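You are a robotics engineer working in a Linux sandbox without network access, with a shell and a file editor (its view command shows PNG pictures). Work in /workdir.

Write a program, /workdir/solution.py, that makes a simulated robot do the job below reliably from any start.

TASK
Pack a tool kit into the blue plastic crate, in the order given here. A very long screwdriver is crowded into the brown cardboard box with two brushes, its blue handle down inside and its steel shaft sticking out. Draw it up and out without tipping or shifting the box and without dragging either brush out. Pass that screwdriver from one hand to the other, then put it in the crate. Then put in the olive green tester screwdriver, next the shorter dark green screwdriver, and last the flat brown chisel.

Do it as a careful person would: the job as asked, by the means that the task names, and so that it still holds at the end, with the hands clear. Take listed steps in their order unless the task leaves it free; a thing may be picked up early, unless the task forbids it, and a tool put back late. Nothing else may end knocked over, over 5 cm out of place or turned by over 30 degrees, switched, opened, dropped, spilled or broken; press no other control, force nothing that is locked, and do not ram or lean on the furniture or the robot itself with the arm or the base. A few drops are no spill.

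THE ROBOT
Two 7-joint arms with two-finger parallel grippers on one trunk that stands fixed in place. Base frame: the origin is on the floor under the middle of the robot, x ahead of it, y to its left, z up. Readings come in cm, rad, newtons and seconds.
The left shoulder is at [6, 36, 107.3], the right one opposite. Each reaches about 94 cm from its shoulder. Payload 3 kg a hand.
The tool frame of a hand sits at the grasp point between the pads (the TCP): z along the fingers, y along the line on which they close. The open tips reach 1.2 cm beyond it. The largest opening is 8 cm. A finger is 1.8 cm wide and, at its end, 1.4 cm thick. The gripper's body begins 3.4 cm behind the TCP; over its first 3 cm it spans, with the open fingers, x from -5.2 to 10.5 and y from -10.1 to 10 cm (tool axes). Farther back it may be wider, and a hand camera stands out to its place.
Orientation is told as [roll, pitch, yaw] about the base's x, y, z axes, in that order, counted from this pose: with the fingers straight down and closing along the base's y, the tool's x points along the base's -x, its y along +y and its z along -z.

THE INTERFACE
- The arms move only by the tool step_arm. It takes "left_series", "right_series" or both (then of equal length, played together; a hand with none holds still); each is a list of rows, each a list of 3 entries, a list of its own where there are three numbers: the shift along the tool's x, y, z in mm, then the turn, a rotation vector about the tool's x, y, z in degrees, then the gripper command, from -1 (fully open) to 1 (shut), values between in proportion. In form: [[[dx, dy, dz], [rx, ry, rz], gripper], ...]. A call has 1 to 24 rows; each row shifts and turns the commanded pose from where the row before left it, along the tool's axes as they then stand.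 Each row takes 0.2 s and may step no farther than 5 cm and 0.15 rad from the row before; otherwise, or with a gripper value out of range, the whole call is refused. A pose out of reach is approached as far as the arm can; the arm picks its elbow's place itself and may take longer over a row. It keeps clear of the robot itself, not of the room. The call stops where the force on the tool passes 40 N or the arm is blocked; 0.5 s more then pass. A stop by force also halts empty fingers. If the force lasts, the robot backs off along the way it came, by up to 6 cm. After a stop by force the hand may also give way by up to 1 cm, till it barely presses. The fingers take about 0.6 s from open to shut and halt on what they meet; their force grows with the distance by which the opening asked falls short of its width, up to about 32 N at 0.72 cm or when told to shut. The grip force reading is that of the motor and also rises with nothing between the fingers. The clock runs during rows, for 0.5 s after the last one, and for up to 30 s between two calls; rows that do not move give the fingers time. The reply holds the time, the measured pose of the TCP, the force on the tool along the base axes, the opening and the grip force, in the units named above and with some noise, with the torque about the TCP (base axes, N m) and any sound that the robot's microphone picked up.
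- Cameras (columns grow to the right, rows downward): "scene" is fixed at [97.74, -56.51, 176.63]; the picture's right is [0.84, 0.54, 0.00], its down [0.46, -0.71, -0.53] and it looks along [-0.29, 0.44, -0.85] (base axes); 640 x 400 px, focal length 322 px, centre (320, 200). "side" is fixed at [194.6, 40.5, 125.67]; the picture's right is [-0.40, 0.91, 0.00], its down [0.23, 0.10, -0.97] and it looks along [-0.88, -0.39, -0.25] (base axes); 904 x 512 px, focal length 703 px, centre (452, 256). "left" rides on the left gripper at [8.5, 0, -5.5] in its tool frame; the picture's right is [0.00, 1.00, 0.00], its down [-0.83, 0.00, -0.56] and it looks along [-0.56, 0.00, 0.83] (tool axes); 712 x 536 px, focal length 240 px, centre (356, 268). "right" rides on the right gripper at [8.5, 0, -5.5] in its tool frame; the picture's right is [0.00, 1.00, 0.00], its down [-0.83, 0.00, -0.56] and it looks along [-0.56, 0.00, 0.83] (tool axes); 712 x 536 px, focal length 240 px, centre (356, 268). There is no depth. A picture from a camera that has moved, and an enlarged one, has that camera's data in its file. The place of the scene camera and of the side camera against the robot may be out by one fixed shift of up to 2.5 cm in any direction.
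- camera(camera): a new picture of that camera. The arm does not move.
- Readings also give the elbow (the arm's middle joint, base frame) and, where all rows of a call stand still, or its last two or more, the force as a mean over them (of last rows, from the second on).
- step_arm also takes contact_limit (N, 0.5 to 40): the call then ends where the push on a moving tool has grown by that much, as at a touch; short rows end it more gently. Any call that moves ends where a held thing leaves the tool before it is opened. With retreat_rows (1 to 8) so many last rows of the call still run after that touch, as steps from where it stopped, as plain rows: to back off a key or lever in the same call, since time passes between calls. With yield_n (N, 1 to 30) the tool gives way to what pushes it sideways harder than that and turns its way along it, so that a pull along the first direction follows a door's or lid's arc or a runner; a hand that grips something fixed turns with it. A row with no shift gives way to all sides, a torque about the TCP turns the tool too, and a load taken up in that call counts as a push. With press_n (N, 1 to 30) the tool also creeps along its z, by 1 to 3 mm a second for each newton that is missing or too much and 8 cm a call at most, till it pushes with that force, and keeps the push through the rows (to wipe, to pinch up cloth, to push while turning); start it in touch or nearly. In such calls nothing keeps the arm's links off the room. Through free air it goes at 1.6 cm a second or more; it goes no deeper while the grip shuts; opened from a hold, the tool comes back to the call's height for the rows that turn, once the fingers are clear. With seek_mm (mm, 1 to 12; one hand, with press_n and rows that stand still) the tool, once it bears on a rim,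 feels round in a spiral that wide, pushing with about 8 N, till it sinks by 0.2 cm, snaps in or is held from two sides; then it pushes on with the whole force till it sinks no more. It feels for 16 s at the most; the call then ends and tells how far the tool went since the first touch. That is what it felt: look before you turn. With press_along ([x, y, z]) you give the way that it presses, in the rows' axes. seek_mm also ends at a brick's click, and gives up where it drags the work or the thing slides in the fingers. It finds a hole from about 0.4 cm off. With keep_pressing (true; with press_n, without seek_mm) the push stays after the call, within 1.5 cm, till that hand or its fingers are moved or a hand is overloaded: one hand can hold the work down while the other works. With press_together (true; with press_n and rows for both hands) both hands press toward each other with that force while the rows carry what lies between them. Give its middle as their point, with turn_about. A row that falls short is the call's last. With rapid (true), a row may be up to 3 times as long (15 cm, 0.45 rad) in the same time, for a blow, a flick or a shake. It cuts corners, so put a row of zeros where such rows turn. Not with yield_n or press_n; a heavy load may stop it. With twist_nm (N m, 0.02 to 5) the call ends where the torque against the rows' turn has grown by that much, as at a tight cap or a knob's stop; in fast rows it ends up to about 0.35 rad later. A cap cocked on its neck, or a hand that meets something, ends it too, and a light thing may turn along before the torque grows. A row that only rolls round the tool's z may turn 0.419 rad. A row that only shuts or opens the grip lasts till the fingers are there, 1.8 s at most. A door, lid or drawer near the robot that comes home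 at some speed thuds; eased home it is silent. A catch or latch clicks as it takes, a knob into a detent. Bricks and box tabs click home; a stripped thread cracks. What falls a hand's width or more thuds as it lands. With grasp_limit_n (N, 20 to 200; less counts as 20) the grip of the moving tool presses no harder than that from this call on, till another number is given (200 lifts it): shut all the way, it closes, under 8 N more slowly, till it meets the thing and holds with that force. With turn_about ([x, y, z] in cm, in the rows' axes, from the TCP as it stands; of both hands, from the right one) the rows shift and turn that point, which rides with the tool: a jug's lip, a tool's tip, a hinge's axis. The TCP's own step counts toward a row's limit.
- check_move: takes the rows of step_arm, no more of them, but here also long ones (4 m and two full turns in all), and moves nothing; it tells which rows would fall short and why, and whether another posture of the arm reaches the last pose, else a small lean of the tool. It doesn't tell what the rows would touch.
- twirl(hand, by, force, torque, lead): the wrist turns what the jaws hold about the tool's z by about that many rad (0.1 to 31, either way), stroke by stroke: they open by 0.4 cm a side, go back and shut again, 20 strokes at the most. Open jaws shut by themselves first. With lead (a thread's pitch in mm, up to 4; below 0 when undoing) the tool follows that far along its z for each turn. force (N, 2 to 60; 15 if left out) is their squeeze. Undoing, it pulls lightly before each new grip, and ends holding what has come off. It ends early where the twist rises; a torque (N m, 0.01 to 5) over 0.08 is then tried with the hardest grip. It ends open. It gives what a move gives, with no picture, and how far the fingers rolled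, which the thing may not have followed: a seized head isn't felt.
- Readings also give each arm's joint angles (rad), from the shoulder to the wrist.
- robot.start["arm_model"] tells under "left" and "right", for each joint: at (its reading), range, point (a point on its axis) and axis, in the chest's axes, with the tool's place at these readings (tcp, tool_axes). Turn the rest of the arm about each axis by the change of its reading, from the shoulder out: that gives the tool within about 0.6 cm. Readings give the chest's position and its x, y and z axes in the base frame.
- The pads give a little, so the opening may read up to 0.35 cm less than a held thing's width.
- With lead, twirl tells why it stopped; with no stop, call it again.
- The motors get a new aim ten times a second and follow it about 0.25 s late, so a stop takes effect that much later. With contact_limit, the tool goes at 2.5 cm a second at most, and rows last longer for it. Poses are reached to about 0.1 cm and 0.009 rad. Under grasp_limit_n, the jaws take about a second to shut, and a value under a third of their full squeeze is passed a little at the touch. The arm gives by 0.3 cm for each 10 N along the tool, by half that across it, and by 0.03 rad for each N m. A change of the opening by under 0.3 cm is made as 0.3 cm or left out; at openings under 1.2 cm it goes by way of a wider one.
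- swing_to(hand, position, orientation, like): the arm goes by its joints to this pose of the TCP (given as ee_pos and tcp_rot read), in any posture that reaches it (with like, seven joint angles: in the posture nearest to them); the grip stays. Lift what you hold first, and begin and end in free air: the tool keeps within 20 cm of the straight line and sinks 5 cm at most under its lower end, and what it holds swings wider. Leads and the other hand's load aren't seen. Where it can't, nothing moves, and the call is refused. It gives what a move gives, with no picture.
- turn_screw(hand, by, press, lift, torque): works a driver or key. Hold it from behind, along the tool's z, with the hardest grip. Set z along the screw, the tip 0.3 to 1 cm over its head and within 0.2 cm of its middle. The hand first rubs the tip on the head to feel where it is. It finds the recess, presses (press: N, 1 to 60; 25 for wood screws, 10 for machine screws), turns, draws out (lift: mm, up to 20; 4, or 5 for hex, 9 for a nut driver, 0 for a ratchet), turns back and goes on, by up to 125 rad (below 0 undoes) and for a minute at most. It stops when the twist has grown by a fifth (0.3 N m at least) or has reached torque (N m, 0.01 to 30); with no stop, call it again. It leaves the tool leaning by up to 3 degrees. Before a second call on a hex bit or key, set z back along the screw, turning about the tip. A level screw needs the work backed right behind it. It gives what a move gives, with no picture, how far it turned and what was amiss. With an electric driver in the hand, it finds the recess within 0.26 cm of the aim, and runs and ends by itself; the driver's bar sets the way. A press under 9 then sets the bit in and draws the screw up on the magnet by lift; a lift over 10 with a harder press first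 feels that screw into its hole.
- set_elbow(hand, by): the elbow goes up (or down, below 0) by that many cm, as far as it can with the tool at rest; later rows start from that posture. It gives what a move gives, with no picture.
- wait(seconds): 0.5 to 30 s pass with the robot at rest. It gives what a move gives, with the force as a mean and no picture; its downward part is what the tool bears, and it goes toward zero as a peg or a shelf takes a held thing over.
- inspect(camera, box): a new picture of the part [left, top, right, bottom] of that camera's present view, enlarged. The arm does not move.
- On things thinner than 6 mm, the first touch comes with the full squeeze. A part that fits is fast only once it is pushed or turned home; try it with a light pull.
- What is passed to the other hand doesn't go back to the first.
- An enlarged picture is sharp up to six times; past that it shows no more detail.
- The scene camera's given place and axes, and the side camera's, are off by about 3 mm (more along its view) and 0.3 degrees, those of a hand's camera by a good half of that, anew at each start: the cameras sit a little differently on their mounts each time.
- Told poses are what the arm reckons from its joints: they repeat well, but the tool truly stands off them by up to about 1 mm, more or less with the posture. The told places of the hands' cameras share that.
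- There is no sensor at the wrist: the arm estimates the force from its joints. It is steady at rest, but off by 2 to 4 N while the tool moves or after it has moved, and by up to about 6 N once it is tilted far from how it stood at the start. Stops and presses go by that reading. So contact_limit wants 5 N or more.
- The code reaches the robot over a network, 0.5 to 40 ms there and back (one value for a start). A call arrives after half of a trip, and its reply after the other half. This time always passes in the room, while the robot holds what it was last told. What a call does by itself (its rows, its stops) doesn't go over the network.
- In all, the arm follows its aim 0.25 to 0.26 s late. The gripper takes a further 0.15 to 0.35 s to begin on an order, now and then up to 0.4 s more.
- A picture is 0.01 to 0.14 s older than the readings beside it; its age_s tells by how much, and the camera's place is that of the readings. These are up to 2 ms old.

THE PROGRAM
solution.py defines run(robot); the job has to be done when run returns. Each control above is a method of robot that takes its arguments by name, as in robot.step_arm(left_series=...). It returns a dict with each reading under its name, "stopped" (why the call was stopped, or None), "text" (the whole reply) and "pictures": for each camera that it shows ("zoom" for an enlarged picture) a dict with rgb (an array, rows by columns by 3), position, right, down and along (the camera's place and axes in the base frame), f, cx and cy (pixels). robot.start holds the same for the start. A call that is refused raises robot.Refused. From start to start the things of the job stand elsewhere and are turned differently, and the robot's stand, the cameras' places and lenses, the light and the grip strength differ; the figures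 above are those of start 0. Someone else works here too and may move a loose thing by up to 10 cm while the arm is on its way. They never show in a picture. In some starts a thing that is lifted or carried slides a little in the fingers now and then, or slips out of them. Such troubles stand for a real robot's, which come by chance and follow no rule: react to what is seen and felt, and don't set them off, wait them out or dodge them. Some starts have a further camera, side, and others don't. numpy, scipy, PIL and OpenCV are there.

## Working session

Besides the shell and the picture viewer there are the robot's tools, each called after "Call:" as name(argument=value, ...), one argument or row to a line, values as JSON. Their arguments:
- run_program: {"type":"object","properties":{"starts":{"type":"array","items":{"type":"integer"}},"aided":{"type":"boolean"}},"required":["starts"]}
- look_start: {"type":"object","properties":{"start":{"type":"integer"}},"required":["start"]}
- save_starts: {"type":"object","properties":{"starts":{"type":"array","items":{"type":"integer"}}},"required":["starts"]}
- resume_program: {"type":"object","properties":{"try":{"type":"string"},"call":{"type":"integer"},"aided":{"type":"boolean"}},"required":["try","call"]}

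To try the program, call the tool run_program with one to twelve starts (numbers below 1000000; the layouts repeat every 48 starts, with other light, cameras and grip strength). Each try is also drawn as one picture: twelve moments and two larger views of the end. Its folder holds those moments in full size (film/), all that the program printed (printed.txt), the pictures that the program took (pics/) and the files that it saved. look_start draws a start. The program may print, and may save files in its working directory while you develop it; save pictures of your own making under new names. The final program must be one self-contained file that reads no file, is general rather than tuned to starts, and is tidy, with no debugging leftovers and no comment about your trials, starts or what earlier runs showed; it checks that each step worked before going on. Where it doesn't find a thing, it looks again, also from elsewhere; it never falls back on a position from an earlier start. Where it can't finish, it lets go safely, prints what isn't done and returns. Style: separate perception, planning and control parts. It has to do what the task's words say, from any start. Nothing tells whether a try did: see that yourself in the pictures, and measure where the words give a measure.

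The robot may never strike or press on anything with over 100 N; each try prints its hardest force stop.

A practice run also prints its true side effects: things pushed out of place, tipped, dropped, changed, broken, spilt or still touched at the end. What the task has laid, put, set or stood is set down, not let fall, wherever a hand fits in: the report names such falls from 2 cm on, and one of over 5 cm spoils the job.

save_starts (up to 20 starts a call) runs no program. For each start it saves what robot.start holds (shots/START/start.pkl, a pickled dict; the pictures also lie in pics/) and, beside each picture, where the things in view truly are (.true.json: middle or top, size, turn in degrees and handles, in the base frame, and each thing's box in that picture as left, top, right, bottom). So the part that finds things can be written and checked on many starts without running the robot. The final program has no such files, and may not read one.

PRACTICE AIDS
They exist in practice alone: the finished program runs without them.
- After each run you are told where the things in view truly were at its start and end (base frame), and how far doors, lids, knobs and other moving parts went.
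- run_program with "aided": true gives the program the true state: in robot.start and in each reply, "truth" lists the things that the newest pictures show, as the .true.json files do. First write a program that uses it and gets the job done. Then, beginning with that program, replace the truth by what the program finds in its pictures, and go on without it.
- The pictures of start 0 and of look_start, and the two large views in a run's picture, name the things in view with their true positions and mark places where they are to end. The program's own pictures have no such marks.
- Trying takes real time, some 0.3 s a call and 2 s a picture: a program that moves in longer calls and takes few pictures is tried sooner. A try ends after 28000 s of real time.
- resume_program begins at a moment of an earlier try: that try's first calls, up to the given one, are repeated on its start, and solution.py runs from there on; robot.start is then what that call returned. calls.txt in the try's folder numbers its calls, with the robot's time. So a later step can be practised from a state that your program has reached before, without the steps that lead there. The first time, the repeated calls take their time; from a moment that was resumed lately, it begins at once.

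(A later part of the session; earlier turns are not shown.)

```bash
cd /workdir; cat src/a_models.py
```

```text
"""Packs a tool kit into the blue crate with two arms.

Parts: geometry and models, perception, planning, control, and the job itself.
Lengths are in cm, angles in rad, poses are 4x4 matrices in the base frame.
"""
import itertools
from collections import Counter
from contextlib import suppress
from dataclasses import astuple, dataclass, replace

import cv2
import numpy as np
from scipy import ndimage, spatial
from scipy.sparse import csgraph
from scipy.spatial.transform import Rotation

# =============================================================================
# Geometry and models
# =============================================================================

EX, EY, EZ = np.eye(3)
FINGERS_DOWN = np.diag([-1.0, 1.0, -1.0])
OTHER = {"left": "right", "right": "left"}
SIDE = {"left": 1.0, "right": -1.0}

CRATE_SIZE = np.array([40.0, 30.0, 17.0])
CRATE_WALL = 1.9
CRATE_FLOOR = 1.2
BOX_SIZE = np.array([17.0, 13.0, 15.0])
BOX_WALL = 0.5

FULL_OPENING = 8.0
TIP_REACH = 1.2
PAD_HALF_WIDTH = 0.9
PAD_THICKNESS = 1.4
CAMERA_PLACE = np.array([8.5, 0.0, -5.5])
CAMERA_AIM = np.array([-0.56, 0.0, 0.83])


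class Setback(Exception):
    """A step did not work; the job may look again and retry it."""


class Halt(Exception):
    """The job cannot go on."""


def dot(a, b):
    return np.einsum("...k,...k->...", a, b)[..., None]


def unit(v):
    return v / np.maximum(np.sqrt(dot(v, v)), 1e-9)


def wrap(angle):
    return (angle + np.pi) % (2 * np.pi) - np.pi


def spin(axis, angle=1.0):
    """Rotation matrices about an axis, or from rotation vectors."""
    vec = np.asarray(axis, float) * np.asarray(angle, float)[..., None]
    return Rotation.from_rotvec(vec.reshape(-1, 3)).as_matrix().reshape(vec.shape + (3,))


def pose(rot=np.eye(3), pos=(0.0, 0.0, 0.0)):
    rot, pos = np.asarray(rot, float), np.asarray(pos, float)
    out = np.zeros(np.broadcast_shapes(rot.shape[:-2], pos.shape[:-1]) + (4, 4))
    out[..., :3, :3], out[..., :3, 3], out[..., 3, 3] = rot, pos, 1.0
    return out


def shifted(T, by):
    return pose(T[..., :3, :3], T[..., :3, 3] + by)


def inverse(T):
    return np.linalg.inv(T)


def carry(T, points):
    """Points (m, 3) of the frame(s) T, told in the outer frame."""
    return points @ np.swapaxes(T[..., :3, :3], -1, -2) + T[..., None, :3, 3]


def heading(T):
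    return np.arctan2(T[..., 1, 0], T[..., 0, 0])


def gap(A, B):
    """Distance and angle between two poses."""
    turn = Rotation.from_matrix(A[:3, :3].T @ B[:3, :3]).magnitude()
    return np.linalg.norm(A[:3, 3] - B[:3, 3]), turn


def hand_pose(pos, yaw=0.0, pitch=0.0):
    return pose(spin(EZ, yaw) @ spin(EY, pitch) @ FINGERS_DOWN, pos)


def coordinates(T):
    """A hand's pose as position, tilt (two numbers) and yaw; paths are straight in these."""
    tilt = unit(np.cross(-EZ, T[:3, 2])) * np.arccos(np.clip(-T[2, 2], -1, 1))
    return np.r_[T[:3, 3], tilt[:2], heading(spin(-tilt) @ T[:3, :3] @ FINGERS_DOWN)]


def from_coordinates(c):
    return pose(spin(c[..., [3, 4, 5]] * (1, 1, 0)) @ spin(EZ, c[..., 5]) @ FINGERS_DOWN, c[..., :3])


def leg_size(a, b):
    """The distance and, at most, the angle between two sets of coordinates."""
    step = b - a
    turn = np.linalg.norm(step[..., 3:5], axis=-1) + np.abs(step[..., 5])
    return np.stack([np.linalg.norm(step[..., :3], axis=-1), turn], -1)


def combinations(*axes):
    """Every combination of the values, as one flat array for each axis."""
    return [g.ravel() for g in np.meshgrid(*axes, indexing="ij")]


def corners(low, high):
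    return np.array(list(itertools.product(*zip(low, high))), float)


def chain(a, b, radius, step=None):
    """Balls (x, y, z, radius) that fill a rod from a to b."""
    a, b = np.asarray(a, float), np.asarray(b, float)
    count = int(np.ceil(np.linalg.norm(b - a) / (step or max(radius, 0.8)))) + 1
    return np.c_[np.linspace(a, b, count), np.full(count, radius)]


def finger_balls():
    """The shut fingers, in the tool frame."""
    balls = []
    for side, x in itertools.product((-1, 1), (-0.3, 0.3)):
        balls.append(chain((x, side * 0.7, 0.5), (x, side * 0.7, -0.6), 0.7, 1.1))
        balls.append(chain((x, side * 1.4, -1.5), (x, side * 1.9, -3.0), 0.8, 1.6))
    return np.vstack(balls)


def palm_balls():
    """The gripper's body, its camera and the flange, in the tool frame."""
    balls = [chain((0, -8, z), (0, 8, z), 2.3) for z in (-5.8, -8.2, -10.6)]
    balls += [chain((0, -4, z), (0, 4, z), 3.1) for z in (-6.7, -9.0)]
    for x in (-1.0, 1.0):
        balls.append(chain((x, -9, -4.6), (x, 9, -4.6), 1.2, 1.5))
        for y in (-1.0, 1.0):
            balls.append(chain((x, 9.1 * y, -6.0), (x, 9.1 * y, -11.7), 1.2, 1.5))
        balls.append(chain((-4.2, x, -5.3), (-4.2, x, -7.6), 1.05))
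    balls.append(chain((8.7, 0, -5.8), (8.8, 0, -6.4), 2.0))
    balls.append(chain((7.0, 0, -7.2), (3.0, 0, -9.2), 0.9, 1.5))
    balls.append(chain((0, -6.8, -13), (0, 6.8, -13), 2.7))
    balls.append(chain((0, 0, -13.2), (0, 0, -24), 4.7, 2.7))
    return np.vstack(balls)


FINGERS = len(finger_balls())
HAND = np.vstack([finger_balls(), palm_balls()])


def hand_balls(opening):
    """The fingers, then the palm, in the tool frame."""
    spread = np.zeros(HAND.shape)
    spread[:FINGERS, 1] = np.sign(HAND[:FINGERS, 1]) / 2
    return HAND + spread * np.asarray(opening)[..., None, None]


def place_balls(T, balls):
    """Balls (m, 4) of the frame(s) T, told in the outer frame."""
    mapping = np.zeros(T.shape[:-2] + (5, 4))
    mapping[..., [0, 1, 2, 4], :3], mapping[..., 3, 3] = np.swapaxes(T[..., :3, :], -1, -2), 1.0
    return np.concatenate([balls, np.ones_like(balls[..., :1])], -1) @ mapping


def fingertip_depth(rot, opening):
    """How far the fingertips reach below the TCP when the hand is turned by rot."""
    x, y, z = np.moveaxis(rot[..., 2, :], -1, 0)
    return PAD_HALF_WIDTH * np.abs(x) + (opening / 2 + PAD_THICKNESS) * np.abs(y) - TIP_REACH * z


class Arm:
    """The posture that an arm takes, with its elbow up, for poses of its hand."""
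    FOLDED = 34.0
    ELBOW = -4

    def __init__(self, hand, model, chest):
        points = carry(chest, np.array(model["point"]))
        axes = np.array(model["axis"]) @ chest[:3, :3].T
        tcp = chest @ pose(np.array(model["tool_axes"]).T, model["tcp"])
        self.inward = SIDE[hand]
        self.shoulder, elbow, wrist = points[[1, 3, 4]]
        self.upper, self.fore = np.linalg.norm([elbow - self.shoulder, wrist - elbow], axis=1)
        self.crank = np.arccos(abs(unit(wrist - elbow) @ axes[4]))
        x, y, z = (wrist - tcp[:3, 3]) @ tcp[:3, :3]
        self.back, self.aside = -z, np.hypot(x, y)
        low, high = model["range"][6]
        way = np.sign(axes[6] @ tcp[:3, 2])
        self.roll_middle = np.arctan2(y, x) - way * ((low + high) / 2 - model["at"][6])
        self.roll_range = (high - low) / 2

    def posture(self, T):
        """The balls of the arm, and how far it is from the limits of reach, roll and wrist (cm)."""
        z = T[..., :3, 2]
        neck = T[..., :3, 3] - z * self.back
        forearm = line = unit(neck - self.shoulder)
        flex = np.inf
        for _ in range(4):
            lead = forearm + 0.1 * line
            offset = unit(z * dot(lead, z) - lead)
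            wrist = neck + offset * self.aside
            span = np.linalg.norm(wrist - self.shoulder, axis=-1, keepdims=True)
            line = (wrist - self.shoulder) / span
            up = unit(EZ - line * line[..., 2:])
            bend = np.arccos(np.clip((self.fore ** 2 + span ** 2 - self.upper ** 2) / (2 * self.fore * span), -1, 1))
            forearm = line * np.cos(bend + self.crank) - up * np.sin(bend + self.crank)
            flex = np.minimum(flex, dot(np.cross(z, forearm), np.cross(line, up)))
        elbow = wrist - self.fore * (line * np.cos(bend) - up * np.sin(bend))
        hinge = np.cross(offset, z)
        bulge = hinge * self.inward
        roll = np.arctan2(dot(offset, T[..., :3, 1]), dot(offset, T[..., :3, 0]))
        limits = np.concatenate([np.minimum(2 * (self.upper + self.fore - span), (span - self.FOLDED) / 4),
                                 10 * (self.roll_range - np.abs(wrap(roll - self.roll_middle))) - 1.5,
                                 10 * flex - 2.3], -1)
        rods = ((neck, wrist, 4.8, 4), (wrist - bulge * 0.8, wrist + bulge * 8, 4.9, 5),
                (wrist + bulge * 8 - forearm * 4, wrist + bulge * 5 - forearm * 18, 4.7, 4),
                (wrist - forearm * 20, wrist - forearm * 34, 6.2, 4), (elbow, self.shoulder, 9.0, 4))
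        centres = np.concatenate([np.linspace(a, np.broadcast_to(b, a.shape), n, axis=-2) for a, b, _, n in rods], -2)
        radii = np.concatenate([np.full(n, radius) for _, _, radius, n in rods])
        return np.concatenate([centres, np.broadcast_to(radii[:, None], centres.shape[:-1] + (1,))], -1), limits

    def body(self, T, opening=FULL_OPENING):
        """The balls of the hand and the arm."""
        return np.concatenate([place_balls(T, hand_balls(opening)), self.posture(T)[0]], -2)


@dataclass(frozen=True)
class Tool:
    """A tool of the kit. Its frame sits on its axis at the butt, x toward the tip."""
    name: str
    colour: str
    profile: tuple      # (distance from the butt, half width)
    handle: float       # length of the coloured part
    lying: float        # height of the butt's axis when the tool lies
    slope: float        # dip of the axis toward the tip when it lies
    balance: float      # distance of the centre of mass from the butt
    grips: tuple        # stretches (from, to, width) at which it may be held
    flat: bool = False

    @property
    def length(self):
        return self.profile[-1][0]

    def radius(self, s):
        return np.interp(s, *zip(*self.profile))

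    def grip_near(self, s):
        """The nearest place to s at which the tool may be held, and its width there."""
        start, end, width = np.array(self.grips).T
        stretch = np.searchsorted((end[:-1] + start[1:]) / 2, s)
        return np.clip(s, start[stretch], end[stretch]), width[stretch]

    def imbalance(self, s):
        """A cost for holding the tool at s; far from its centre of mass it sags between the fingers."""
        lever = np.abs(s - self.balance)
        return 4 * (lever / self.length) ** 2 + (lever / 9) ** 4

    def distance(self, T, points):
        """Signed distance of points to the tool at the pose T."""
        x, y, z = local_axes(points, T)
        s = np.clip(x, 0, self.length)
        return np.sqrt((x - s) ** 2 + y * y + z * z) - self.radius(s)

    def balls(self):
        s = np.linspace(0, self.length, int(self.length / 0.9))
        r = np.full_like(s, self.lying) if self.flat else self.radius(s)
        s = np.clip(s, r, self.length - r)
        offsets = (-1, 1) if self.flat else (0,)
        return np.vstack([np.c_[s, k * (self.radius(s) - r), 0 * s, r] for k in offsets])

    def lying_at(self, middle, yaw, level):
        """The pose of the tool lying on a level with its middle over (x, y)."""
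        rot = spin(EZ, yaw) @ spin(EY, self.slope)
        butt = np.asarray(middle)[..., :2] - rot[..., :2, 0] * self.length / 2
        return pose(rot, np.concatenate([butt, np.full_like(butt[..., :1], level + self.lying)], -1))

    def point(self, T, s=None):
        """The point of the axis at s from the butt; the middle if s is left out."""
        s = self.length / 2 if s is None else np.asarray(s)[..., None]
        return T[..., :3, 3] + T[..., :3, 0] * s


LONG = Tool("long screwdriver", "blue",
            ((0, 1.05), (0.5, 1.52), (1.3, 1.52), (2.0, 1.15), (6.8, 1.55), (7.9, 1.05),
             (8.9, 1.2), (9.4, 0.95), (9.8, 0.7), (9.9, 0.33), (36.8, 0.33)),
            9.4, 1.65, 0.035, 11.0, ((2.4, 5.9, 2.9), (12.0, 28.0, 0.65)))
TESTER = Tool("tester screwdriver", "olive",
              ((0, 0.42), (0.3, 0.68), (4.6, 0.7), (5.2, 0.46), (5.9, 0.56), (6.4, 0.3),
               (6.5, 0.18), (11.8, 0.18)), 6.4, 0.71, 0.0, 4.0, ((1.5, 4.2, 1.35),))
SHORT = Tool("short screwdriver", "green",
             ((0, 0.45), (0.3, 0.72), (4.0, 0.76), (4.6, 0.5), (5.2, 0.62), (5.6, 0.35),
              (5.7, 0.17), (10.2, 0.17)), 5.6, 0.76, 0.0, 3.3, ((1.4, 3.6, 1.45),))
CHISEL = Tool("chisel", "brown", ((0, 1.05), (10.2, 1.05)), 10.2, 0.55, 0.0, 5.1,
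              ((3.0, 7.2, 2.15),), flat=True)
KIT = (LONG, TESTER, SHORT, CHISEL)


@dataclass
class Hold:
    """A tool in a hand; grip is the tool's pose in the hand's frame."""
    hand: str
    tool: Tool
    grip: np.ndarray

    @property
    def place(self):
        """How far from the butt the fingers hold the tool."""
        return -dot(self.grip[..., :3, 3], self.grip[..., :3, 0])[..., 0]

    @property
    def width(self):
        return self.tool.grip_near(self.place)[1]

    @property
    def lever(self):
        """How far the tool's farther end is from the fingers."""
        return np.maximum(self.place, self.tool.length - self.place)

    def balls(self, tcp, swing=0.0):
        """The tool's balls, swollen by what a swing about the fingers would sweep."""
        balls = place_balls(tcp @ self.grip, self.tool.balls())
        if swing:
            balls[..., 3] += swing * np.linalg.norm(balls[..., :3] - tcp[..., None, :3, 3], axis=-1)
        return balls

    def ends(self):
        return self.tool.point(self.grip, [0, self.tool.length])


def local_axes(points, T):
    """The x, y and z of points in the frame T."""
    local = T[:3, :3].T @ points.reshape(-1, 3).T - (T[:3, 3] @ T[:3, :3])[:, None]
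    return local.astype(np.float32).reshape((3,) + points.shape[:-1])


def corner_distance(a, b):
    """Signed distance to the region in which two signed distances are both negative."""
    return np.sqrt(np.maximum(a, 0) ** 2 + np.maximum(b, 0) ** 2) + np.minimum(np.maximum(a, b), 0)


def block_distance(points, T, size, wall=np.inf):
    """Signed distance to a block that stands on the origin of T, or to its four walls."""
    x, y, z = local_axes(points, T)
    x, y = np.abs(x) - float(size[0] / 2), np.abs(y) - float(size[1] / 2)
    return corner_distance(np.maximum(corner_distance(x, y), -np.maximum(x, y) - wall), z - float(size[2]))


def within(points, T, size, margin=0.0):
    """Whether points lie over the footprint of a block."""
    x, y, _ = local_axes(points, T)
    return (np.abs(x) < size[0] / 2 + margin) & (np.abs(y) < size[1] / 2 + margin)


class Room:
    """What is known of the bench and of the things on it."""
    CELL = 0.6

    def __init__(self, level, outline, crate, box, clutter):
        self.level, self.outline, self.crate, self.box = level, outline, crate, box
        self.tools = {}
        self.origin = np.array([*outline.min(0) - 5, level])
        self.set_clutter(clutter)

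    def set_clutter(self, points):
        """Enters the points that fill all other things, and works out the distances to them."""
        shape = np.ceil(np.array([*np.ptp(self.outline, axis=0) + 10, 50]) / self.CELL).astype(int)
        free = np.ones(shape, bool)
        cells = np.round((points - self.origin) / self.CELL).astype(int)
        free[tuple(cells[((cells > 0) & (cells < shape - 1)).all(1)].T)] = False
        self.clutter, self.field = points, np.full(shape, 99, np.float32)
        if not free.all():
            self.field[:] = ndimage.distance_transform_edt(free, self.CELL)

    def clutter_distance(self, points):
        cells = (local_axes(points, pose(pos=self.origin)) / self.CELL + 0.5).astype(int)
        return self.field.take(np.ravel_multi_index(cells, self.field.shape, mode="clip"))

    def distance(self, points):
        """Distance to the crate's walls, the box and the clutter."""
        out = np.minimum(self.clutter_distance(points), block_distance(points, self.crate, CRATE_SIZE, CRATE_WALL))
        if self.box is not None:
            out = np.minimum(out, block_distance(points, self.box, BOX_SIZE))
        return out

    def over_box(self, points, margin=0.0):
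        return self.box is not None and within(points, self.box, BOX_SIZE, margin)

    def box_contents(self):
        """Points of the things that stick out of the box."""
        return self.clutter[self.over_box(self.clutter, 8) & (self.clutter[:, 2] > self.level + BOX_SIZE[2])]

    def relevel(self, by):
        """Raises the bench with all that is on it."""
        self.level += by
        self.origin[2] += by
        for T in (self.crate, self.box, *self.tools.values()):
            if T is not None:
                T[2, 3] += by

    def move_crate(self, T):
        """Puts the crate at a new pose, with the tools that are in it."""
        for tool, lying in self.tools.items():
            if self.in_crate(tool.point(lying)):
                self.tools[tool] = T @ inverse(self.crate) @ lying
        self.crate = T

    def tool_distance(self, points, but):
        """Distance to the tools that lie about, all but one."""
        out = np.full(points.shape[:-1], 99.0)
        for tool, T in self.tools.items():
            if tool is not but:
                out = np.minimum(out, tool.distance(T, points))
        return out

    def in_crate(self, points):
        return within(points, self.crate, CRATE_SIZE, -CRATE_WALL / 2)

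    def floor(self, points):
        """Height of the surface under the points."""
        return self.level + CRATE_FLOOR * self.in_crate(points)

    def inland(self, points):
        """How far the points lie inside the bench's edge."""
        edges = unit(np.roll(self.outline, -1, 0) - self.outline)
        normals = np.c_[-edges[:, 1], edges[:, 0]]
        return (points[..., :2] @ normals.T - (self.outline * normals).sum(1)).min(-1)
```

Call:
run_program(
  starts=[72,73,26,28,77,30,31,32,33,34,35,37],
  aided=true,
)

```text
start 72: the program ran to its end; ended at 525 s after 225 calls; force stops 0; side effects: none; picture: runs/034_start72/film.png
truly, at the start (base frame, cm): screwdriver middle [76.7, -20.6, 76.1], turned -90.0 degrees; resale crate top [76.2, 33.1, 76.2], turned 1.0 degrees; tester screwdriver middle [51.7, 7.6, 75.7], turned -99.0 degrees; screwdriver middle [56.4, -4.0, 75.8], turned 142.0 degrees; cold chisel middle [57.9, -34.4, 75.5], turned -92.0 degrees; box middle [93.9, -16.1, 82.5], turned 106.0 degrees; plastic crate middle [76.2, 33.1, 83.5], turned 1.0 degrees
truly, at the end (base frame, cm): screwdriver middle [75.8, 33.5, 77.2], turned 33.0 degrees; resale crate top [76.2, 33.1, 76.2], turned 1.0 degrees; tester screwdriver middle [80.1, 28.1, 76.9], turned -106.0 degrees; screwdriver middle [66.4, 37.4, 76.9], turned 132.0 degrees; cold chisel middle [75.0, 25.5, 76.7], turned -104.0 degrees; box middle [93.9, -16.1, 82.5], turned 106.0 degrees
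t78 Setback: the right hand lost what it held.
t119 Setback: a move was stopped: stopped in row 6 (right hand): the held thing left the tool; the commanded pose is now the measured one.
t272 The long screwdriver is in the crate.
t326 The tester screwdriver is in the crate.
t350 Setback: a move was stopped: stopped in row 7 (left hand): the held thing left the tool; the commanded pose is now the measured one.
t398 The short screwdriver is in the crate.
t462 Setback: the left hand lost what it held.
t521 The chisel is in the crate.

start 73: the program ran to its end; ended at 527 s after 218 calls; force stops 0; side effects: none; picture: runs/034_start73/film.png
truly, at the start (base frame, cm): screwdriver middle [81.7, -25.6, 76.1], turned -90.0 degrees; resale crate top [80.0, 32.8, 76.2], turned 6.0 degrees; tester screwdriver middle [57.5, -1.8, 75.7], turned -38.0 degrees; screwdriver middle [71.5, -9.4, 75.8], turned 115.0 degrees; cold chisel middle [71.8, 1.1, 75.5], turned -37.0 degrees; box middle [93.7, 2.4, 82.5], turned -150.0 degrees
truly, at the end (base frame, cm): screwdriver middle [79.7, 32.2, 77.2], turned 40.0 degrees; resale crate top [80.0, 32.8, 76.2], turned 6.0 degrees; tester screwdriver middle [72.6, 32.8, 76.9], turned 23.0 degrees; screwdriver middle [86.6, 31.2, 76.9], turned 69.0 degrees; cold chisel middle [79.5, 38.4, 76.7], turned -96.0 degrees; box middle [93.7, 2.4, 82.5], turned -150.0 degrees
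t91 Setback: a move was stopped: stopped in row 7 (right hand): the held thing left the tool; the commanded pose is now the measured one.
t242 The long screwdriver is in the crate.
t296 The tester screwdriver is in the crate.
t319 Setback: a move was stopped: stopped in row 6 (left hand): the held thing left the tool; the commanded pose is now the measured one.
t422 The short screwdriver is in the crate.
t446 Setback: a move was stopped: stopped in row 3 (left hand): the held thing left the tool; the commanded pose is now the measured one.
t522 The chisel is in the crate.

start 26: the program ran to its end; ended at 352 s after 138 calls; force stops 0; side effects: none; picture: runs/034_start26/film.png
truly, at the start (base frame, cm): screwdriver middle [74.0, -27.0, 76.0], turned -86.0 degrees; resale crate top [75.8, 26.4, 76.2], turned -1.0 degrees; tester screwdriver middle [61.1, -2.4, 75.7], turned -164.0 degrees; screwdriver middle [64.6, -13.1, 75.8], turned -55.0 degrees; cold chisel middle [50.9, -28.9, 75.5], turned 93.0 degrees; box middle [81.5, -2.8, 82.6], turned -120.0 degrees; plastic crate middle [75.8, 26.4, 83.5], turned -1.0 degrees; hand brush middle [84.7, 2.6, 89.4], turned -121.0 degrees
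truly, at the end (base frame, cm): screwdriver middle [76.2, 25.1, 77.2], turned -30.0 degrees; resale crate top [75.8, 26.4, 76.2], turned -1.0 degrees; tester screwdriver middle [66.8, 21.3, 76.9], turned -126.0 degrees; screwdriver middle [85.5, 25.1, 76.9], turned -49.0 degrees; cold chisel middle [71.7, 19.8, 76.7], turned 77.0 degrees; box middle [81.6, -2.6, 82.6], turned -121.0 degrees
t193 The long screwdriver is in the crate.
t248 The tester screwdriver is in the crate.
t298 The short screwdriver is in the crate.
t348 The chisel is in the crate.

start 28: the program ran to its end; ended at 419 s after 168 calls; force stops 0; side effects: none; picture: runs/034_start28/film.png
truly, at the start (base frame, cm): screwdriver middle [76.7, -25.6, 76.1], turned -90.0 degrees; resale crate top [89.6, 30.1, 76.2], turned 85.0 degrees; tester screwdriver middle [62.8, 8.8, 75.7], turned -77.0 degrees; screwdriver middle [63.2, -14.2, 75.8], turned -66.0 degrees; cold chisel middle [56.9, -37.0, 75.5], turned 145.0 degrees; box middle [99.6, -15.7, 82.5], turned -61.0 degrees
truly, at the end (base frame, cm): screwdriver middle [91.6, 30.6, 77.2], turned 49.0 degrees; resale crate top [89.6, 30.1, 76.2], turned 85.0 degrees; tester screwdriver middle [84.5, 33.3, 76.9], turned -166.0 degrees; screwdriver middle [82.0, 28.7, 76.9], turned -156.0 degrees; cold chisel middle [83.8, 35.7, 76.7], turned 16.0 degrees; box middle [99.6, -15.7, 82.5], turned -61.0 degrees
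t184 The long screwdriver is in the crate.
t245 The tester screwdriver is in the crate.
t302 The short screwdriver is in the crate.
t412 The chisel is in the crate.

start 77: the program ran to its end; ended at 338 s after 139 calls; force stops 0; side effects: none; picture: runs/034_start77/film.png
truly, at the start (base frame, cm): screwdriver middle [71.7, -25.6, 76.1], turned -90.0 degrees; resale crate top [77.1, 24.4, 76.2], turned -161.0 degrees; tester screwdriver middle [48.1, -3.3, 75.7], turned 173.0 degrees; screwdriver middle [57.6, -12.6, 75.8], turned -110.0 degrees; cold chisel middle [51.0, -35.0, 75.5], turned -98.0 degrees; box middle [91.5, -21.3, 82.5], turned -121.0 degrees; plastic crate middle [77.1, 24.4, 83.5], turned -161.0 degrees; hand brush middle [94.6, -16.1, 89.4], turned -121.0 degrees
truly, at the end (base frame, cm): screwdriver middle [78.1, 22.0, 77.2], turned -9.0 degrees; resale crate top [77.1, 24.4, 76.2], turned -161.0 degrees; tester screwdriver middle [80.0, 28.3, 76.9], turned 167.0 degrees; screwdriver middle [71.4, 15.7, 76.9], turned -102.0 degrees; cold chisel middle [76.4, 16.6, 76.7], turned -92.0 degrees; box middle [91.5, -21.3, 82.5], turned -121.0 degrees
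t181 The long screwdriver is in the crate.
t233 The tester screwdriver is in the crate.
t282 The short screwdriver is in the crate.
t333 The chisel is in the crate.

start 30: the program ran to its end; ended at 353 s after 140 calls; force stops 0; side effects: none; picture: runs/034_start30/film.png
truly, at the start (base frame, cm): screwdriver middle [76.7, -20.6, 76.1], turned -90.0 degrees; resale crate top [66.4, 35.7, 76.2], turned -95.0 degrees; tester screwdriver middle [64.7, 5.8, 75.7], turned 145.0 degrees; screwdriver middle [59.4, -3.5, 75.8], turned 18.0 degrees; cold chisel middle [64.6, -13.2, 75.5], turned -60.0 degrees; box middle [98.3, 6.4, 82.5], turned 19.0 degrees; plastic crate middle [66.4, 35.7, 83.5], turned -95.0 degrees
truly, at the end (base frame, cm): screwdriver middle [67.6, 35.6, 77.2], turned 54.0 degrees; resale crate top [66.4, 35.7, 76.2], turned -95.0 degrees; tester screwdriver middle [62.2, 44.3, 76.9], turned 141.0 degrees; screwdriver middle [70.1, 28.9, 76.9], turned 45.0 degrees; cold chisel middle [60.1, 36.5, 76.7], turned -157.0 degrees; box middle [98.3, 6.4, 82.5], turned 19.0 degrees
t189 The long screwdriver is in the crate.
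t244 The tester screwdriver is in the crate.
t296 The short screwdriver is in the crate.
t345 The chisel is in the crate.

start 31: the program ran to its end; ended at 252 s after 62 calls; force stops 0; side effects: none; picture: runs/034_start31/film.png
truly, at the start (base frame, cm): screwdriver middle [81.7, -25.6, 76.1], turned -90.0 degrees; resale crate top [92.3, 24.1, 76.2], turned 71.0 degrees; tester screwdriver middle [68.2, -21.7, 75.7], turned -43.0 degrees; screwdriver middle [60.1, -8.5, 75.8], turned -169.0 degrees; cold chisel middle [57.2, -28.5, 75.5], turned -60.0 degrees; box middle [104.8, -12.2, 82.5], turned 68.0 degrees
truly, at the end (base frame, cm): screwdriver middle [80.2, -22.5, 76.0], turned -89.0 degrees; resale crate top [92.3, 24.1, 76.2], turned 71.0 degrees; tester screwdriver middle [68.2, -21.7, 75.7], turned -43.0 degrees; screwdriver middle [60.1, -8.5, 75.8], turned -169.0 degrees; cold chisel middle [57.2, -28.5, 75.5], turned -60.0 degrees; box middle [104.8, -12.2, 82.5], turned 68.0 degrees
t8 Setback: there is no clear way to lay the long screwdriver in the crate.
t68 Setback: there is no clear way to lay the long screwdriver in the crate.
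t186 Setback: there is no clear way to lay the long screwdriver in the crate.
t204 Setback: there is no clear way to lay the long screwdriver in the crate.
t218 Setback: there is no clear way to lay the long screwdriver in the crate.
t233 Setback: there is no clear way to lay the long screwdriver in the crate.
t233 Stopped: the long screwdriver could not be packed.
t233 Not packed: long screwdriver, tester screwdriver, short screwdriver, chisel.

start 32: the program ran to its end; ended at 441 s after 190 calls; force stops 0; side effects: none; picture: runs/034_start32/film.png
truly, at the start (base frame, cm): screwdriver middle [79.5, -25.3, 76.0], turned -80.0 degrees; resale crate top [84.4, 29.5, 76.2], turned -4.0 degrees; tester screwdriver middle [60.8, 9.7, 75.7], turned 6.0 degrees; screwdriver middle [71.1, -4.9, 75.8], turned 79.0 degrees; cold chisel middle [58.3, -10.2, 75.5], turned -20.0 degrees; box middle [89.0, -8.3, 82.5], turned -138.0 degrees; hand brush middle [93.5, -4.2, 89.4], turned -138.0 degrees
truly, at the end (base frame, cm): screwdriver middle [84.1, 31.0, 77.2], turned 32.0 degrees; resale crate top [84.4, 29.5, 76.2], turned -4.0 degrees; tester screwdriver middle [76.2, 32.6, 76.9], turned 20.0 degrees; screwdriver middle [90.8, 29.4, 76.9], turned 42.0 degrees; cold chisel middle [84.5, 37.4, 76.7], turned 63.0 degrees; box middle [89.0, -8.3, 82.5], turned -138.0 degrees
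t197 The long screwdriver is in the crate.
t216 Setback: the tester screwdriver no longer lies by the fingers.
t266 The tester screwdriver is in the crate.
t316 The short screwdriver is in the crate.
t337 Setback: the left hand lost what it held.
t376 Setback: a move was stopped: stopped in row 10 (left hand): the held thing left the tool; the commanded pose is now the measured one.
t435 The chisel is in the crate.

start 33: the program ran to its end; ended at 501 s after 218 calls; force stops 0; side effects: none; picture: runs/034_start33/film.png
truly, at the start (base frame, cm): screwdriver middle [81.7, -30.6, 76.1], turned -90.0 degrees; resale crate top [95.6, 24.2, 76.2], turned -9.0 degrees; tester screwdriver middle [72.1, -6.5, 75.7], turned -36.0 degrees; screwdriver middle [56.7, -12.5, 75.8], turned 133.0 degrees; cold chisel middle [57.9, -26.0, 75.5], turned 148.0 degrees; box middle [106.7, -20.3, 82.5], turned -71.0 degrees
truly, at the end (base frame, cm): screwdriver middle [98.8, 22.3, 77.2], turned 27.0 degrees; resale crate top [95.9, 24.1, 76.2], turned -9.0 degrees; tester screwdriver middle [87.3, 24.2, 76.9], turned -26.0 degrees; screwdriver middle [86.7, 22.4, 76.9], turned -11.0 degrees; cold chisel middle [88.1, 27.1, 76.7], turned 159.0 degrees; box middle [106.7, -20.3, 82.5], turned -71.0 degrees
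t86 Setback: a move was stopped: stopped in row 6 (right hand): the held thing left the tool; the commanded pose is now the measured one.
t117 Setback: the right hand lost what it held.
t271 The long screwdriver is in the crate.
t297 Setback: a move was stopped: stopped in row 7 (left hand): the held thing left the tool; the commanded pose is now the measured one.
t345 The tester screwdriver is in the crate.
t374 Setback: a move was stopped: stopped in row 9 (left hand): the held thing left the tool; the commanded pose is now the measured one.
t418 The short screwdriver is in the crate.
t444 Setback: a move was stopped: stopped in row 15 (left hand): the held thing left the tool; the commanded pose is now the measured one.
t493 The chisel is in the crate.

start 34: the program ran to its end; ended at 454 s after 180 calls; force stops 0; side effects: shard b46 was pushed out of place; picture: runs/034_start34/film.png
truly, at the start (base frame, cm): screwdriver middle [65.7, -29.2, 76.0], turned -78.0 degrees; resale crate top [77.8, 31.5, 76.2], turned 167.0 degrees; tester screwdriver middle [55.0, -13.7, 75.7], turned -2.0 degrees; screwdriver middle [57.6, -8.4, 75.7], turned 157.0 degrees; cold chisel middle [50.4, -21.4, 75.5], turned 49.0 degrees; box middle [80.3, -13.9, 82.5], turned -57.0 degrees; hand brush middle [77.0, -8.8, 89.4], turned -57.0 degrees; plastic crate middle [77.8, 31.5, 83.5], turned 167.0 degrees
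truly, at the end (base frame, cm): screwdriver middle [78.4, 32.5, 77.2], turned 19.0 degrees; resale crate top [77.8, 31.5, 76.2], turned 167.0 degrees; tester screwdriver middle [86.7, 29.4, 76.9], turned 37.0 degrees; screwdriver middle [71.5, 35.8, 76.9], turned -133.0 degrees; cold chisel middle [76.6, 25.5, 76.7], turned 47.0 degrees; box middle [80.3, -13.9, 82.5], turned -57.0 degrees
t195 The long screwdriver is in the crate.
t249 The tester screwdriver is in the crate.
t306 The short screwdriver is in the crate.
t306 Setback: there is no clear way to take the chisel or to push it.
t398 Setback: a move was stopped: stopped in row 10 (left hand): the held thing left the tool; the commanded pose is now the measured one.
t449 The chisel is in the crate.

start 35: the program ran to its end; ended at 515 s after 214 calls; force stops 0; side effects: none; picture: runs/034_start35/film.png
truly, at the start (base frame, cm): screwdriver middle [81.7, -25.6, 76.1], turned -90.0 degrees; resale crate top [82.0, 23.0, 76.2], turned 0.0 degrees; tester screwdriver middle [70.3, 1.8, 75.7], turned -167.0 degrees; screwdriver middle [70.5, -5.9, 75.8], turned -176.0 degrees; cold chisel middle [60.3, -19.8, 75.5], turned 83.0 degrees; box middle [92.6, -5.1, 82.6], turned -77.0 degrees
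truly, at the end (base frame, cm): screwdriver middle [82.4, 25.6, 77.2], turned 30.0 degrees; resale crate top [82.0, 23.0, 76.2], turned 0.0 degrees; tester screwdriver middle [84.9, 19.1, 76.9], turned 67.0 degrees; screwdriver middle [80.2, 20.0, 76.9], turned 57.0 degrees; cold chisel middle [76.0, 29.7, 76.7], turned 66.0 degrees; box middle [92.7, -5.5, 82.5], turned -78.0 degrees
t124 Setback: the right hand lost what it held.
t231 The long screwdriver is in the crate.
t261 Setback: the tester screwdriver no longer lies by the fingers.
t298 Setback: the left hand lost what it held.
t337 Setback: the left hand was held up 11.5 cm short.
t369 The tester screwdriver is in the crate.
t426 The short screwdriver is in the crate.
t451 Setback: a move was stopped: stopped in row 6 (left hand): the held thing left the tool; the commanded pose is now the measured one.
t510 The chisel is in the crate.

start 37: the program ran to its end; ended at 338 s after 137 calls; force stops 0; side effects: none; picture: runs/034_start37/film.png
truly, at the start (base frame, cm): screwdriver middle [81.7, -25.6, 76.1], turned -90.0 degrees; resale crate top [71.5, 27.1, 76.2], turned -10.0 degrees; tester screwdriver middle [55.6, -13.4, 75.7], turned 98.0 degrees; screwdriver middle [72.3, -2.8, 75.8], turned 69.0 degrees; cold chisel middle [66.0, -18.0, 75.5], turned 0.0 degrees; box middle [70.3, -31.2, 82.5], turned 135.0 degrees; hand brush middle [74.6, -35.4, 89.4], turned 135.0 degrees; plastic crate middle [71.5, 27.1, 83.5], turned -10.0 degrees; wire brush middle [70.5, -37.7, 86.1], turned 133.0 degrees
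truly, at the end (base frame, cm): screwdriver middle [71.9, 28.5, 77.2], turned 20.0 degrees; resale crate top [71.5, 27.1, 76.2], turned -10.0 degrees; tester screwdriver middle [79.0, 24.9, 76.9], turned 46.0 degrees; screwdriver middle [67.0, 33.8, 76.9], turned 66.0 degrees; cold chisel middle [71.8, 19.7, 76.7], turned -69.0 degrees; box middle [70.2, -31.5, 82.5], turned 136.0 degrees; hand brush middle [74.6, -35.5, 89.2], turned 136.0 degrees; wire brush middle [70.4, -37.8, 86.0], turned 133.0 degrees
t148 The long screwdriver is in the crate.
t167 Setback: the tester screwdriver no longer lies by the fingers.
t222 The tester screwdriver is in the crate.
t279 The short screwdriver is in the crate.
t334 The chisel is in the crate.
```

```bash
cd /workdir; grep -v "^    #" runs/034_start31/log.txt | cut -c1-220 | head -40; cat dev/replay.py
```

```text
  room level 74.80 crate [92.72 24.34] 71.6 box (array([106., -12.]), 63) 16248 12s
  sight long screwdriver [ 82.09 -25.35  75.8 ] -90 s0.67 e0.73 v0.78 | [ 82.08 -25.37  75.8 ] -90 s0.67 e0.72 v0.78 | [ 81.93 -25.16  75.8 ] -90 s0.65 e0.69 v1.00 true ([81.7, -25.6, 76.1], -90.0, 2) 0.5s
  sight tester screwdriver [ 68.55 -21.43  75.51] -43 s0.67 e0.74 v1.00 | [ 68.31 -21.45  75.51] -43 s0.61 e0.66 v1.00 | [ 64.46 -17.65  75.51] 138 s0.35 e0.61 v1.00 true ([68.2, -21.7, 75.7], -43.0, 0) 0.3s
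  sight short screwdriver [60.36 -8.22 75.56] -169 s0.72 e0.76 v1.00 | [60.11 -8.26 75.56] -169 s0.68 e0.75 v1.00 | [64.91 -7.37 75.56] 11 s0.38 e0.62 v1.00 true ([60.1, -8.5, 75.8], -169.0, 0) 0.3s
  sight chisel [ 57.22 -28.26  75.35] 121 s0.51 e0.53 v1.00 | [ 81.23 -21.06  75.35] 90 s0.28 e0.51 v1.00 | [ 81.2  -26.49  75.35] 90 s0.23 e0.49 v1.00 true ([57.2, -28.5, 75.5], -60.0, 1) 6.2s
== fetch long screwdriver
  plan take the long screwdriver [22.36  0.86  0.25 -0.37 69.49  2.78 23.67 -0.18  0.9  -0.65  0.86] cost 33.4 2.6s
Setback: there is no clear way to lay the long screwdriver in the crate.
== recover
== fetch long screwdriver
  plan look [ 67.71   0.36 104.8   -1.04  -0.32] cost 3.3 0.3s
  plan look [ 74.75 -26.84 107.12  -0.     0.23] cost 0.7 0.3s
  sight long screwdriver [ 81.89 -25.18  75.8 ] -90 s0.65 e0.71 v1.00 | [ 81.89 -25.18  75.8 ] -90 s0.65 e0.71 v1.00 true ([81.7, -25.6, 76.1], -90.0, 2) 0.2s
  plan take the long screwdriver [ 6.15 -0.41 -0.37  0.36 60.32  2.24 13.32  1.38  0.83 -0.18  0.99] cost 31.9 2.1s
Setback: there is no clear way to lay the long screwdriver in the crate.
== recover
== fetch long screwdriver
  plan look [ 67.46   1.48 106.66  -1.06  -0.28] cost 3.3 0.1s
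  plan look [ 75.21 -27.27 106.51  -0.01   0.22] cost 0.7 0.1s
  sight long screwdriver [ 81.91 -25.19  75.8 ] -90 s0.66 e0.71 v1.00 | [ 81.91 -25.19  75.8 ] -90 s0.66 e0.71 v1.00 true ([81.7, -25.6, 76.1], -90.0, 2) 0.2s
  plan take the long screwdriver [ 12.28   0.49  -0.     0.    80.5  -22.39   2.    -0.08  -0.01   0.  ] cost 0.1 1.1s
  route left 1 0.1s
  route right 1 0.1s
  again long screwdriver [ 81.61 -25.01  75.8 ] -90 s0.71 e0.71 v0.80 expected [ 81.91 -25.19  75.8 ] true ([81.7, -25.6, 76.1], -90.0, 2) 0.0s
  last long screwdriver [ 81.64 -25.01  76.03] -91 s0.63 e0.72 v0.41 expected [ 81.61 -25.01  76.03] true ([81.7, -25.6, 76.1], -90.0, 2)
== lay_nearer
  plan lay the long screwdriver on the bench [ 80.37 -17.3   -1.58  -0.     0.     0.  ] cost 0.1 0.7s
  route right 1 0.1s
== fetch long screwdriver
  plan take the long screwdriver [ 2.4  -0.38 -0.45  0.61 72.33 -7.81 -1.26  0.04  0.04  0.  ] cost 19.7 0.8s
  plan take the long screwdriver [ 13.     0.24  -0.02   0.    78.04 -13.11  -1.19  -0.04  -0.01   0.  ] cost 0.1 1.0s
  route right 1 0.1s
  again long screwdriver [ 79.93 -23.78  76.03] -89 s0.70 e0.70 v0.82 expected [ 80.34 -23.45  76.03] true ([80.0, -24.1, 76.0], -89.0, 23) 0.0s
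  last long screwdriver [ 79.97 -23.78  76.03] -88 s0.23 e0.66 v0.39 expected [ 79.93 -23.78  76.03] true ([80.0, -24.1, 76.0], -89.0, 23)
== lay_nearer
  plan lay the long screwdriver on the bench [ 80.13 -16.85  -1.55   0.01   0.     0.  ] cost 0.1 0.6s
  route right 1 0.1s
== fetch long screwdriver
Setback: there is no clear way to lay the long screwdriver in the crate.
== recover
"""helpers to replay rec.pkl perception records"""
import sys,pickle,glob
sys.path.insert(0,'/workdir/dev')
import core
from core import *
np.set_printoptions(precision=2,suppress=True,linewidth=200)
TOOLS={t.name:t for t in KIT}
def mkview(d):
    v=View.__new__(View); v.rgb=cv2.imdecode(d['rgb'],1); v.eye,v.matrix,v.focal=d['eye'],d['matrix'],d['focal']; v.size=v.rgb.shape[1::-1]
    v.log=np.log(cv2.GaussianBlur(v.rgb.astype(np.float32),(0,0),0.7)+12)-d['cast']
    v.clear=np.unpackbits(d['clear'])[:v.rgb.shape[0]*v.rgb.shape[1]].reshape(v.rgb.shape[:2]).astype(np.float32); return v
def load(run):
    rec=pickle.load(open(f'/workdir/runs/{run}/rec.pkl','rb')); r=[x for x in rec if x[0]=='room'][-1]
    room=Room(r[1],r[2],r[3],r[4],r[5].astype(float)); return rec,room
def setroom(room,d):
    room.relevel(d['level']-room.level); room.crate=d['crate'].copy(); room.tools={TOOLS[k]:T for k,T in d['tools'].items()}
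def overlay(view,tool,T,mask=None,col=(255,0,255),im=None):
    if im is None:
        im=view.rgb.copy(); 
        if mask is not None: im[mask<0.5]=im[mask<0.5]//2+40
    for p in view.project(tool_outline(tool)(T,view.eye).points):
        if np.abs(p).max()<3000: cv2.circle(im,(int(p[0]),int(p[1])),1,col,-1)
    return im
def save(ims,cols=2,name='/workdir/dev/m1.png',scale=1):
    ims=[cv2.resize(i,(int(712*scale),int(536*scale)),interpolation=cv2.INTER_AREA) for i in ims]
    while len(ims)%cols: ims.append(ims[0]*0)
    cv2.imwrite(name,np.vstack([np.hstack(ims[k:k+cols]) for k in range(0,len(ims),cols)])[...,::-1])
```

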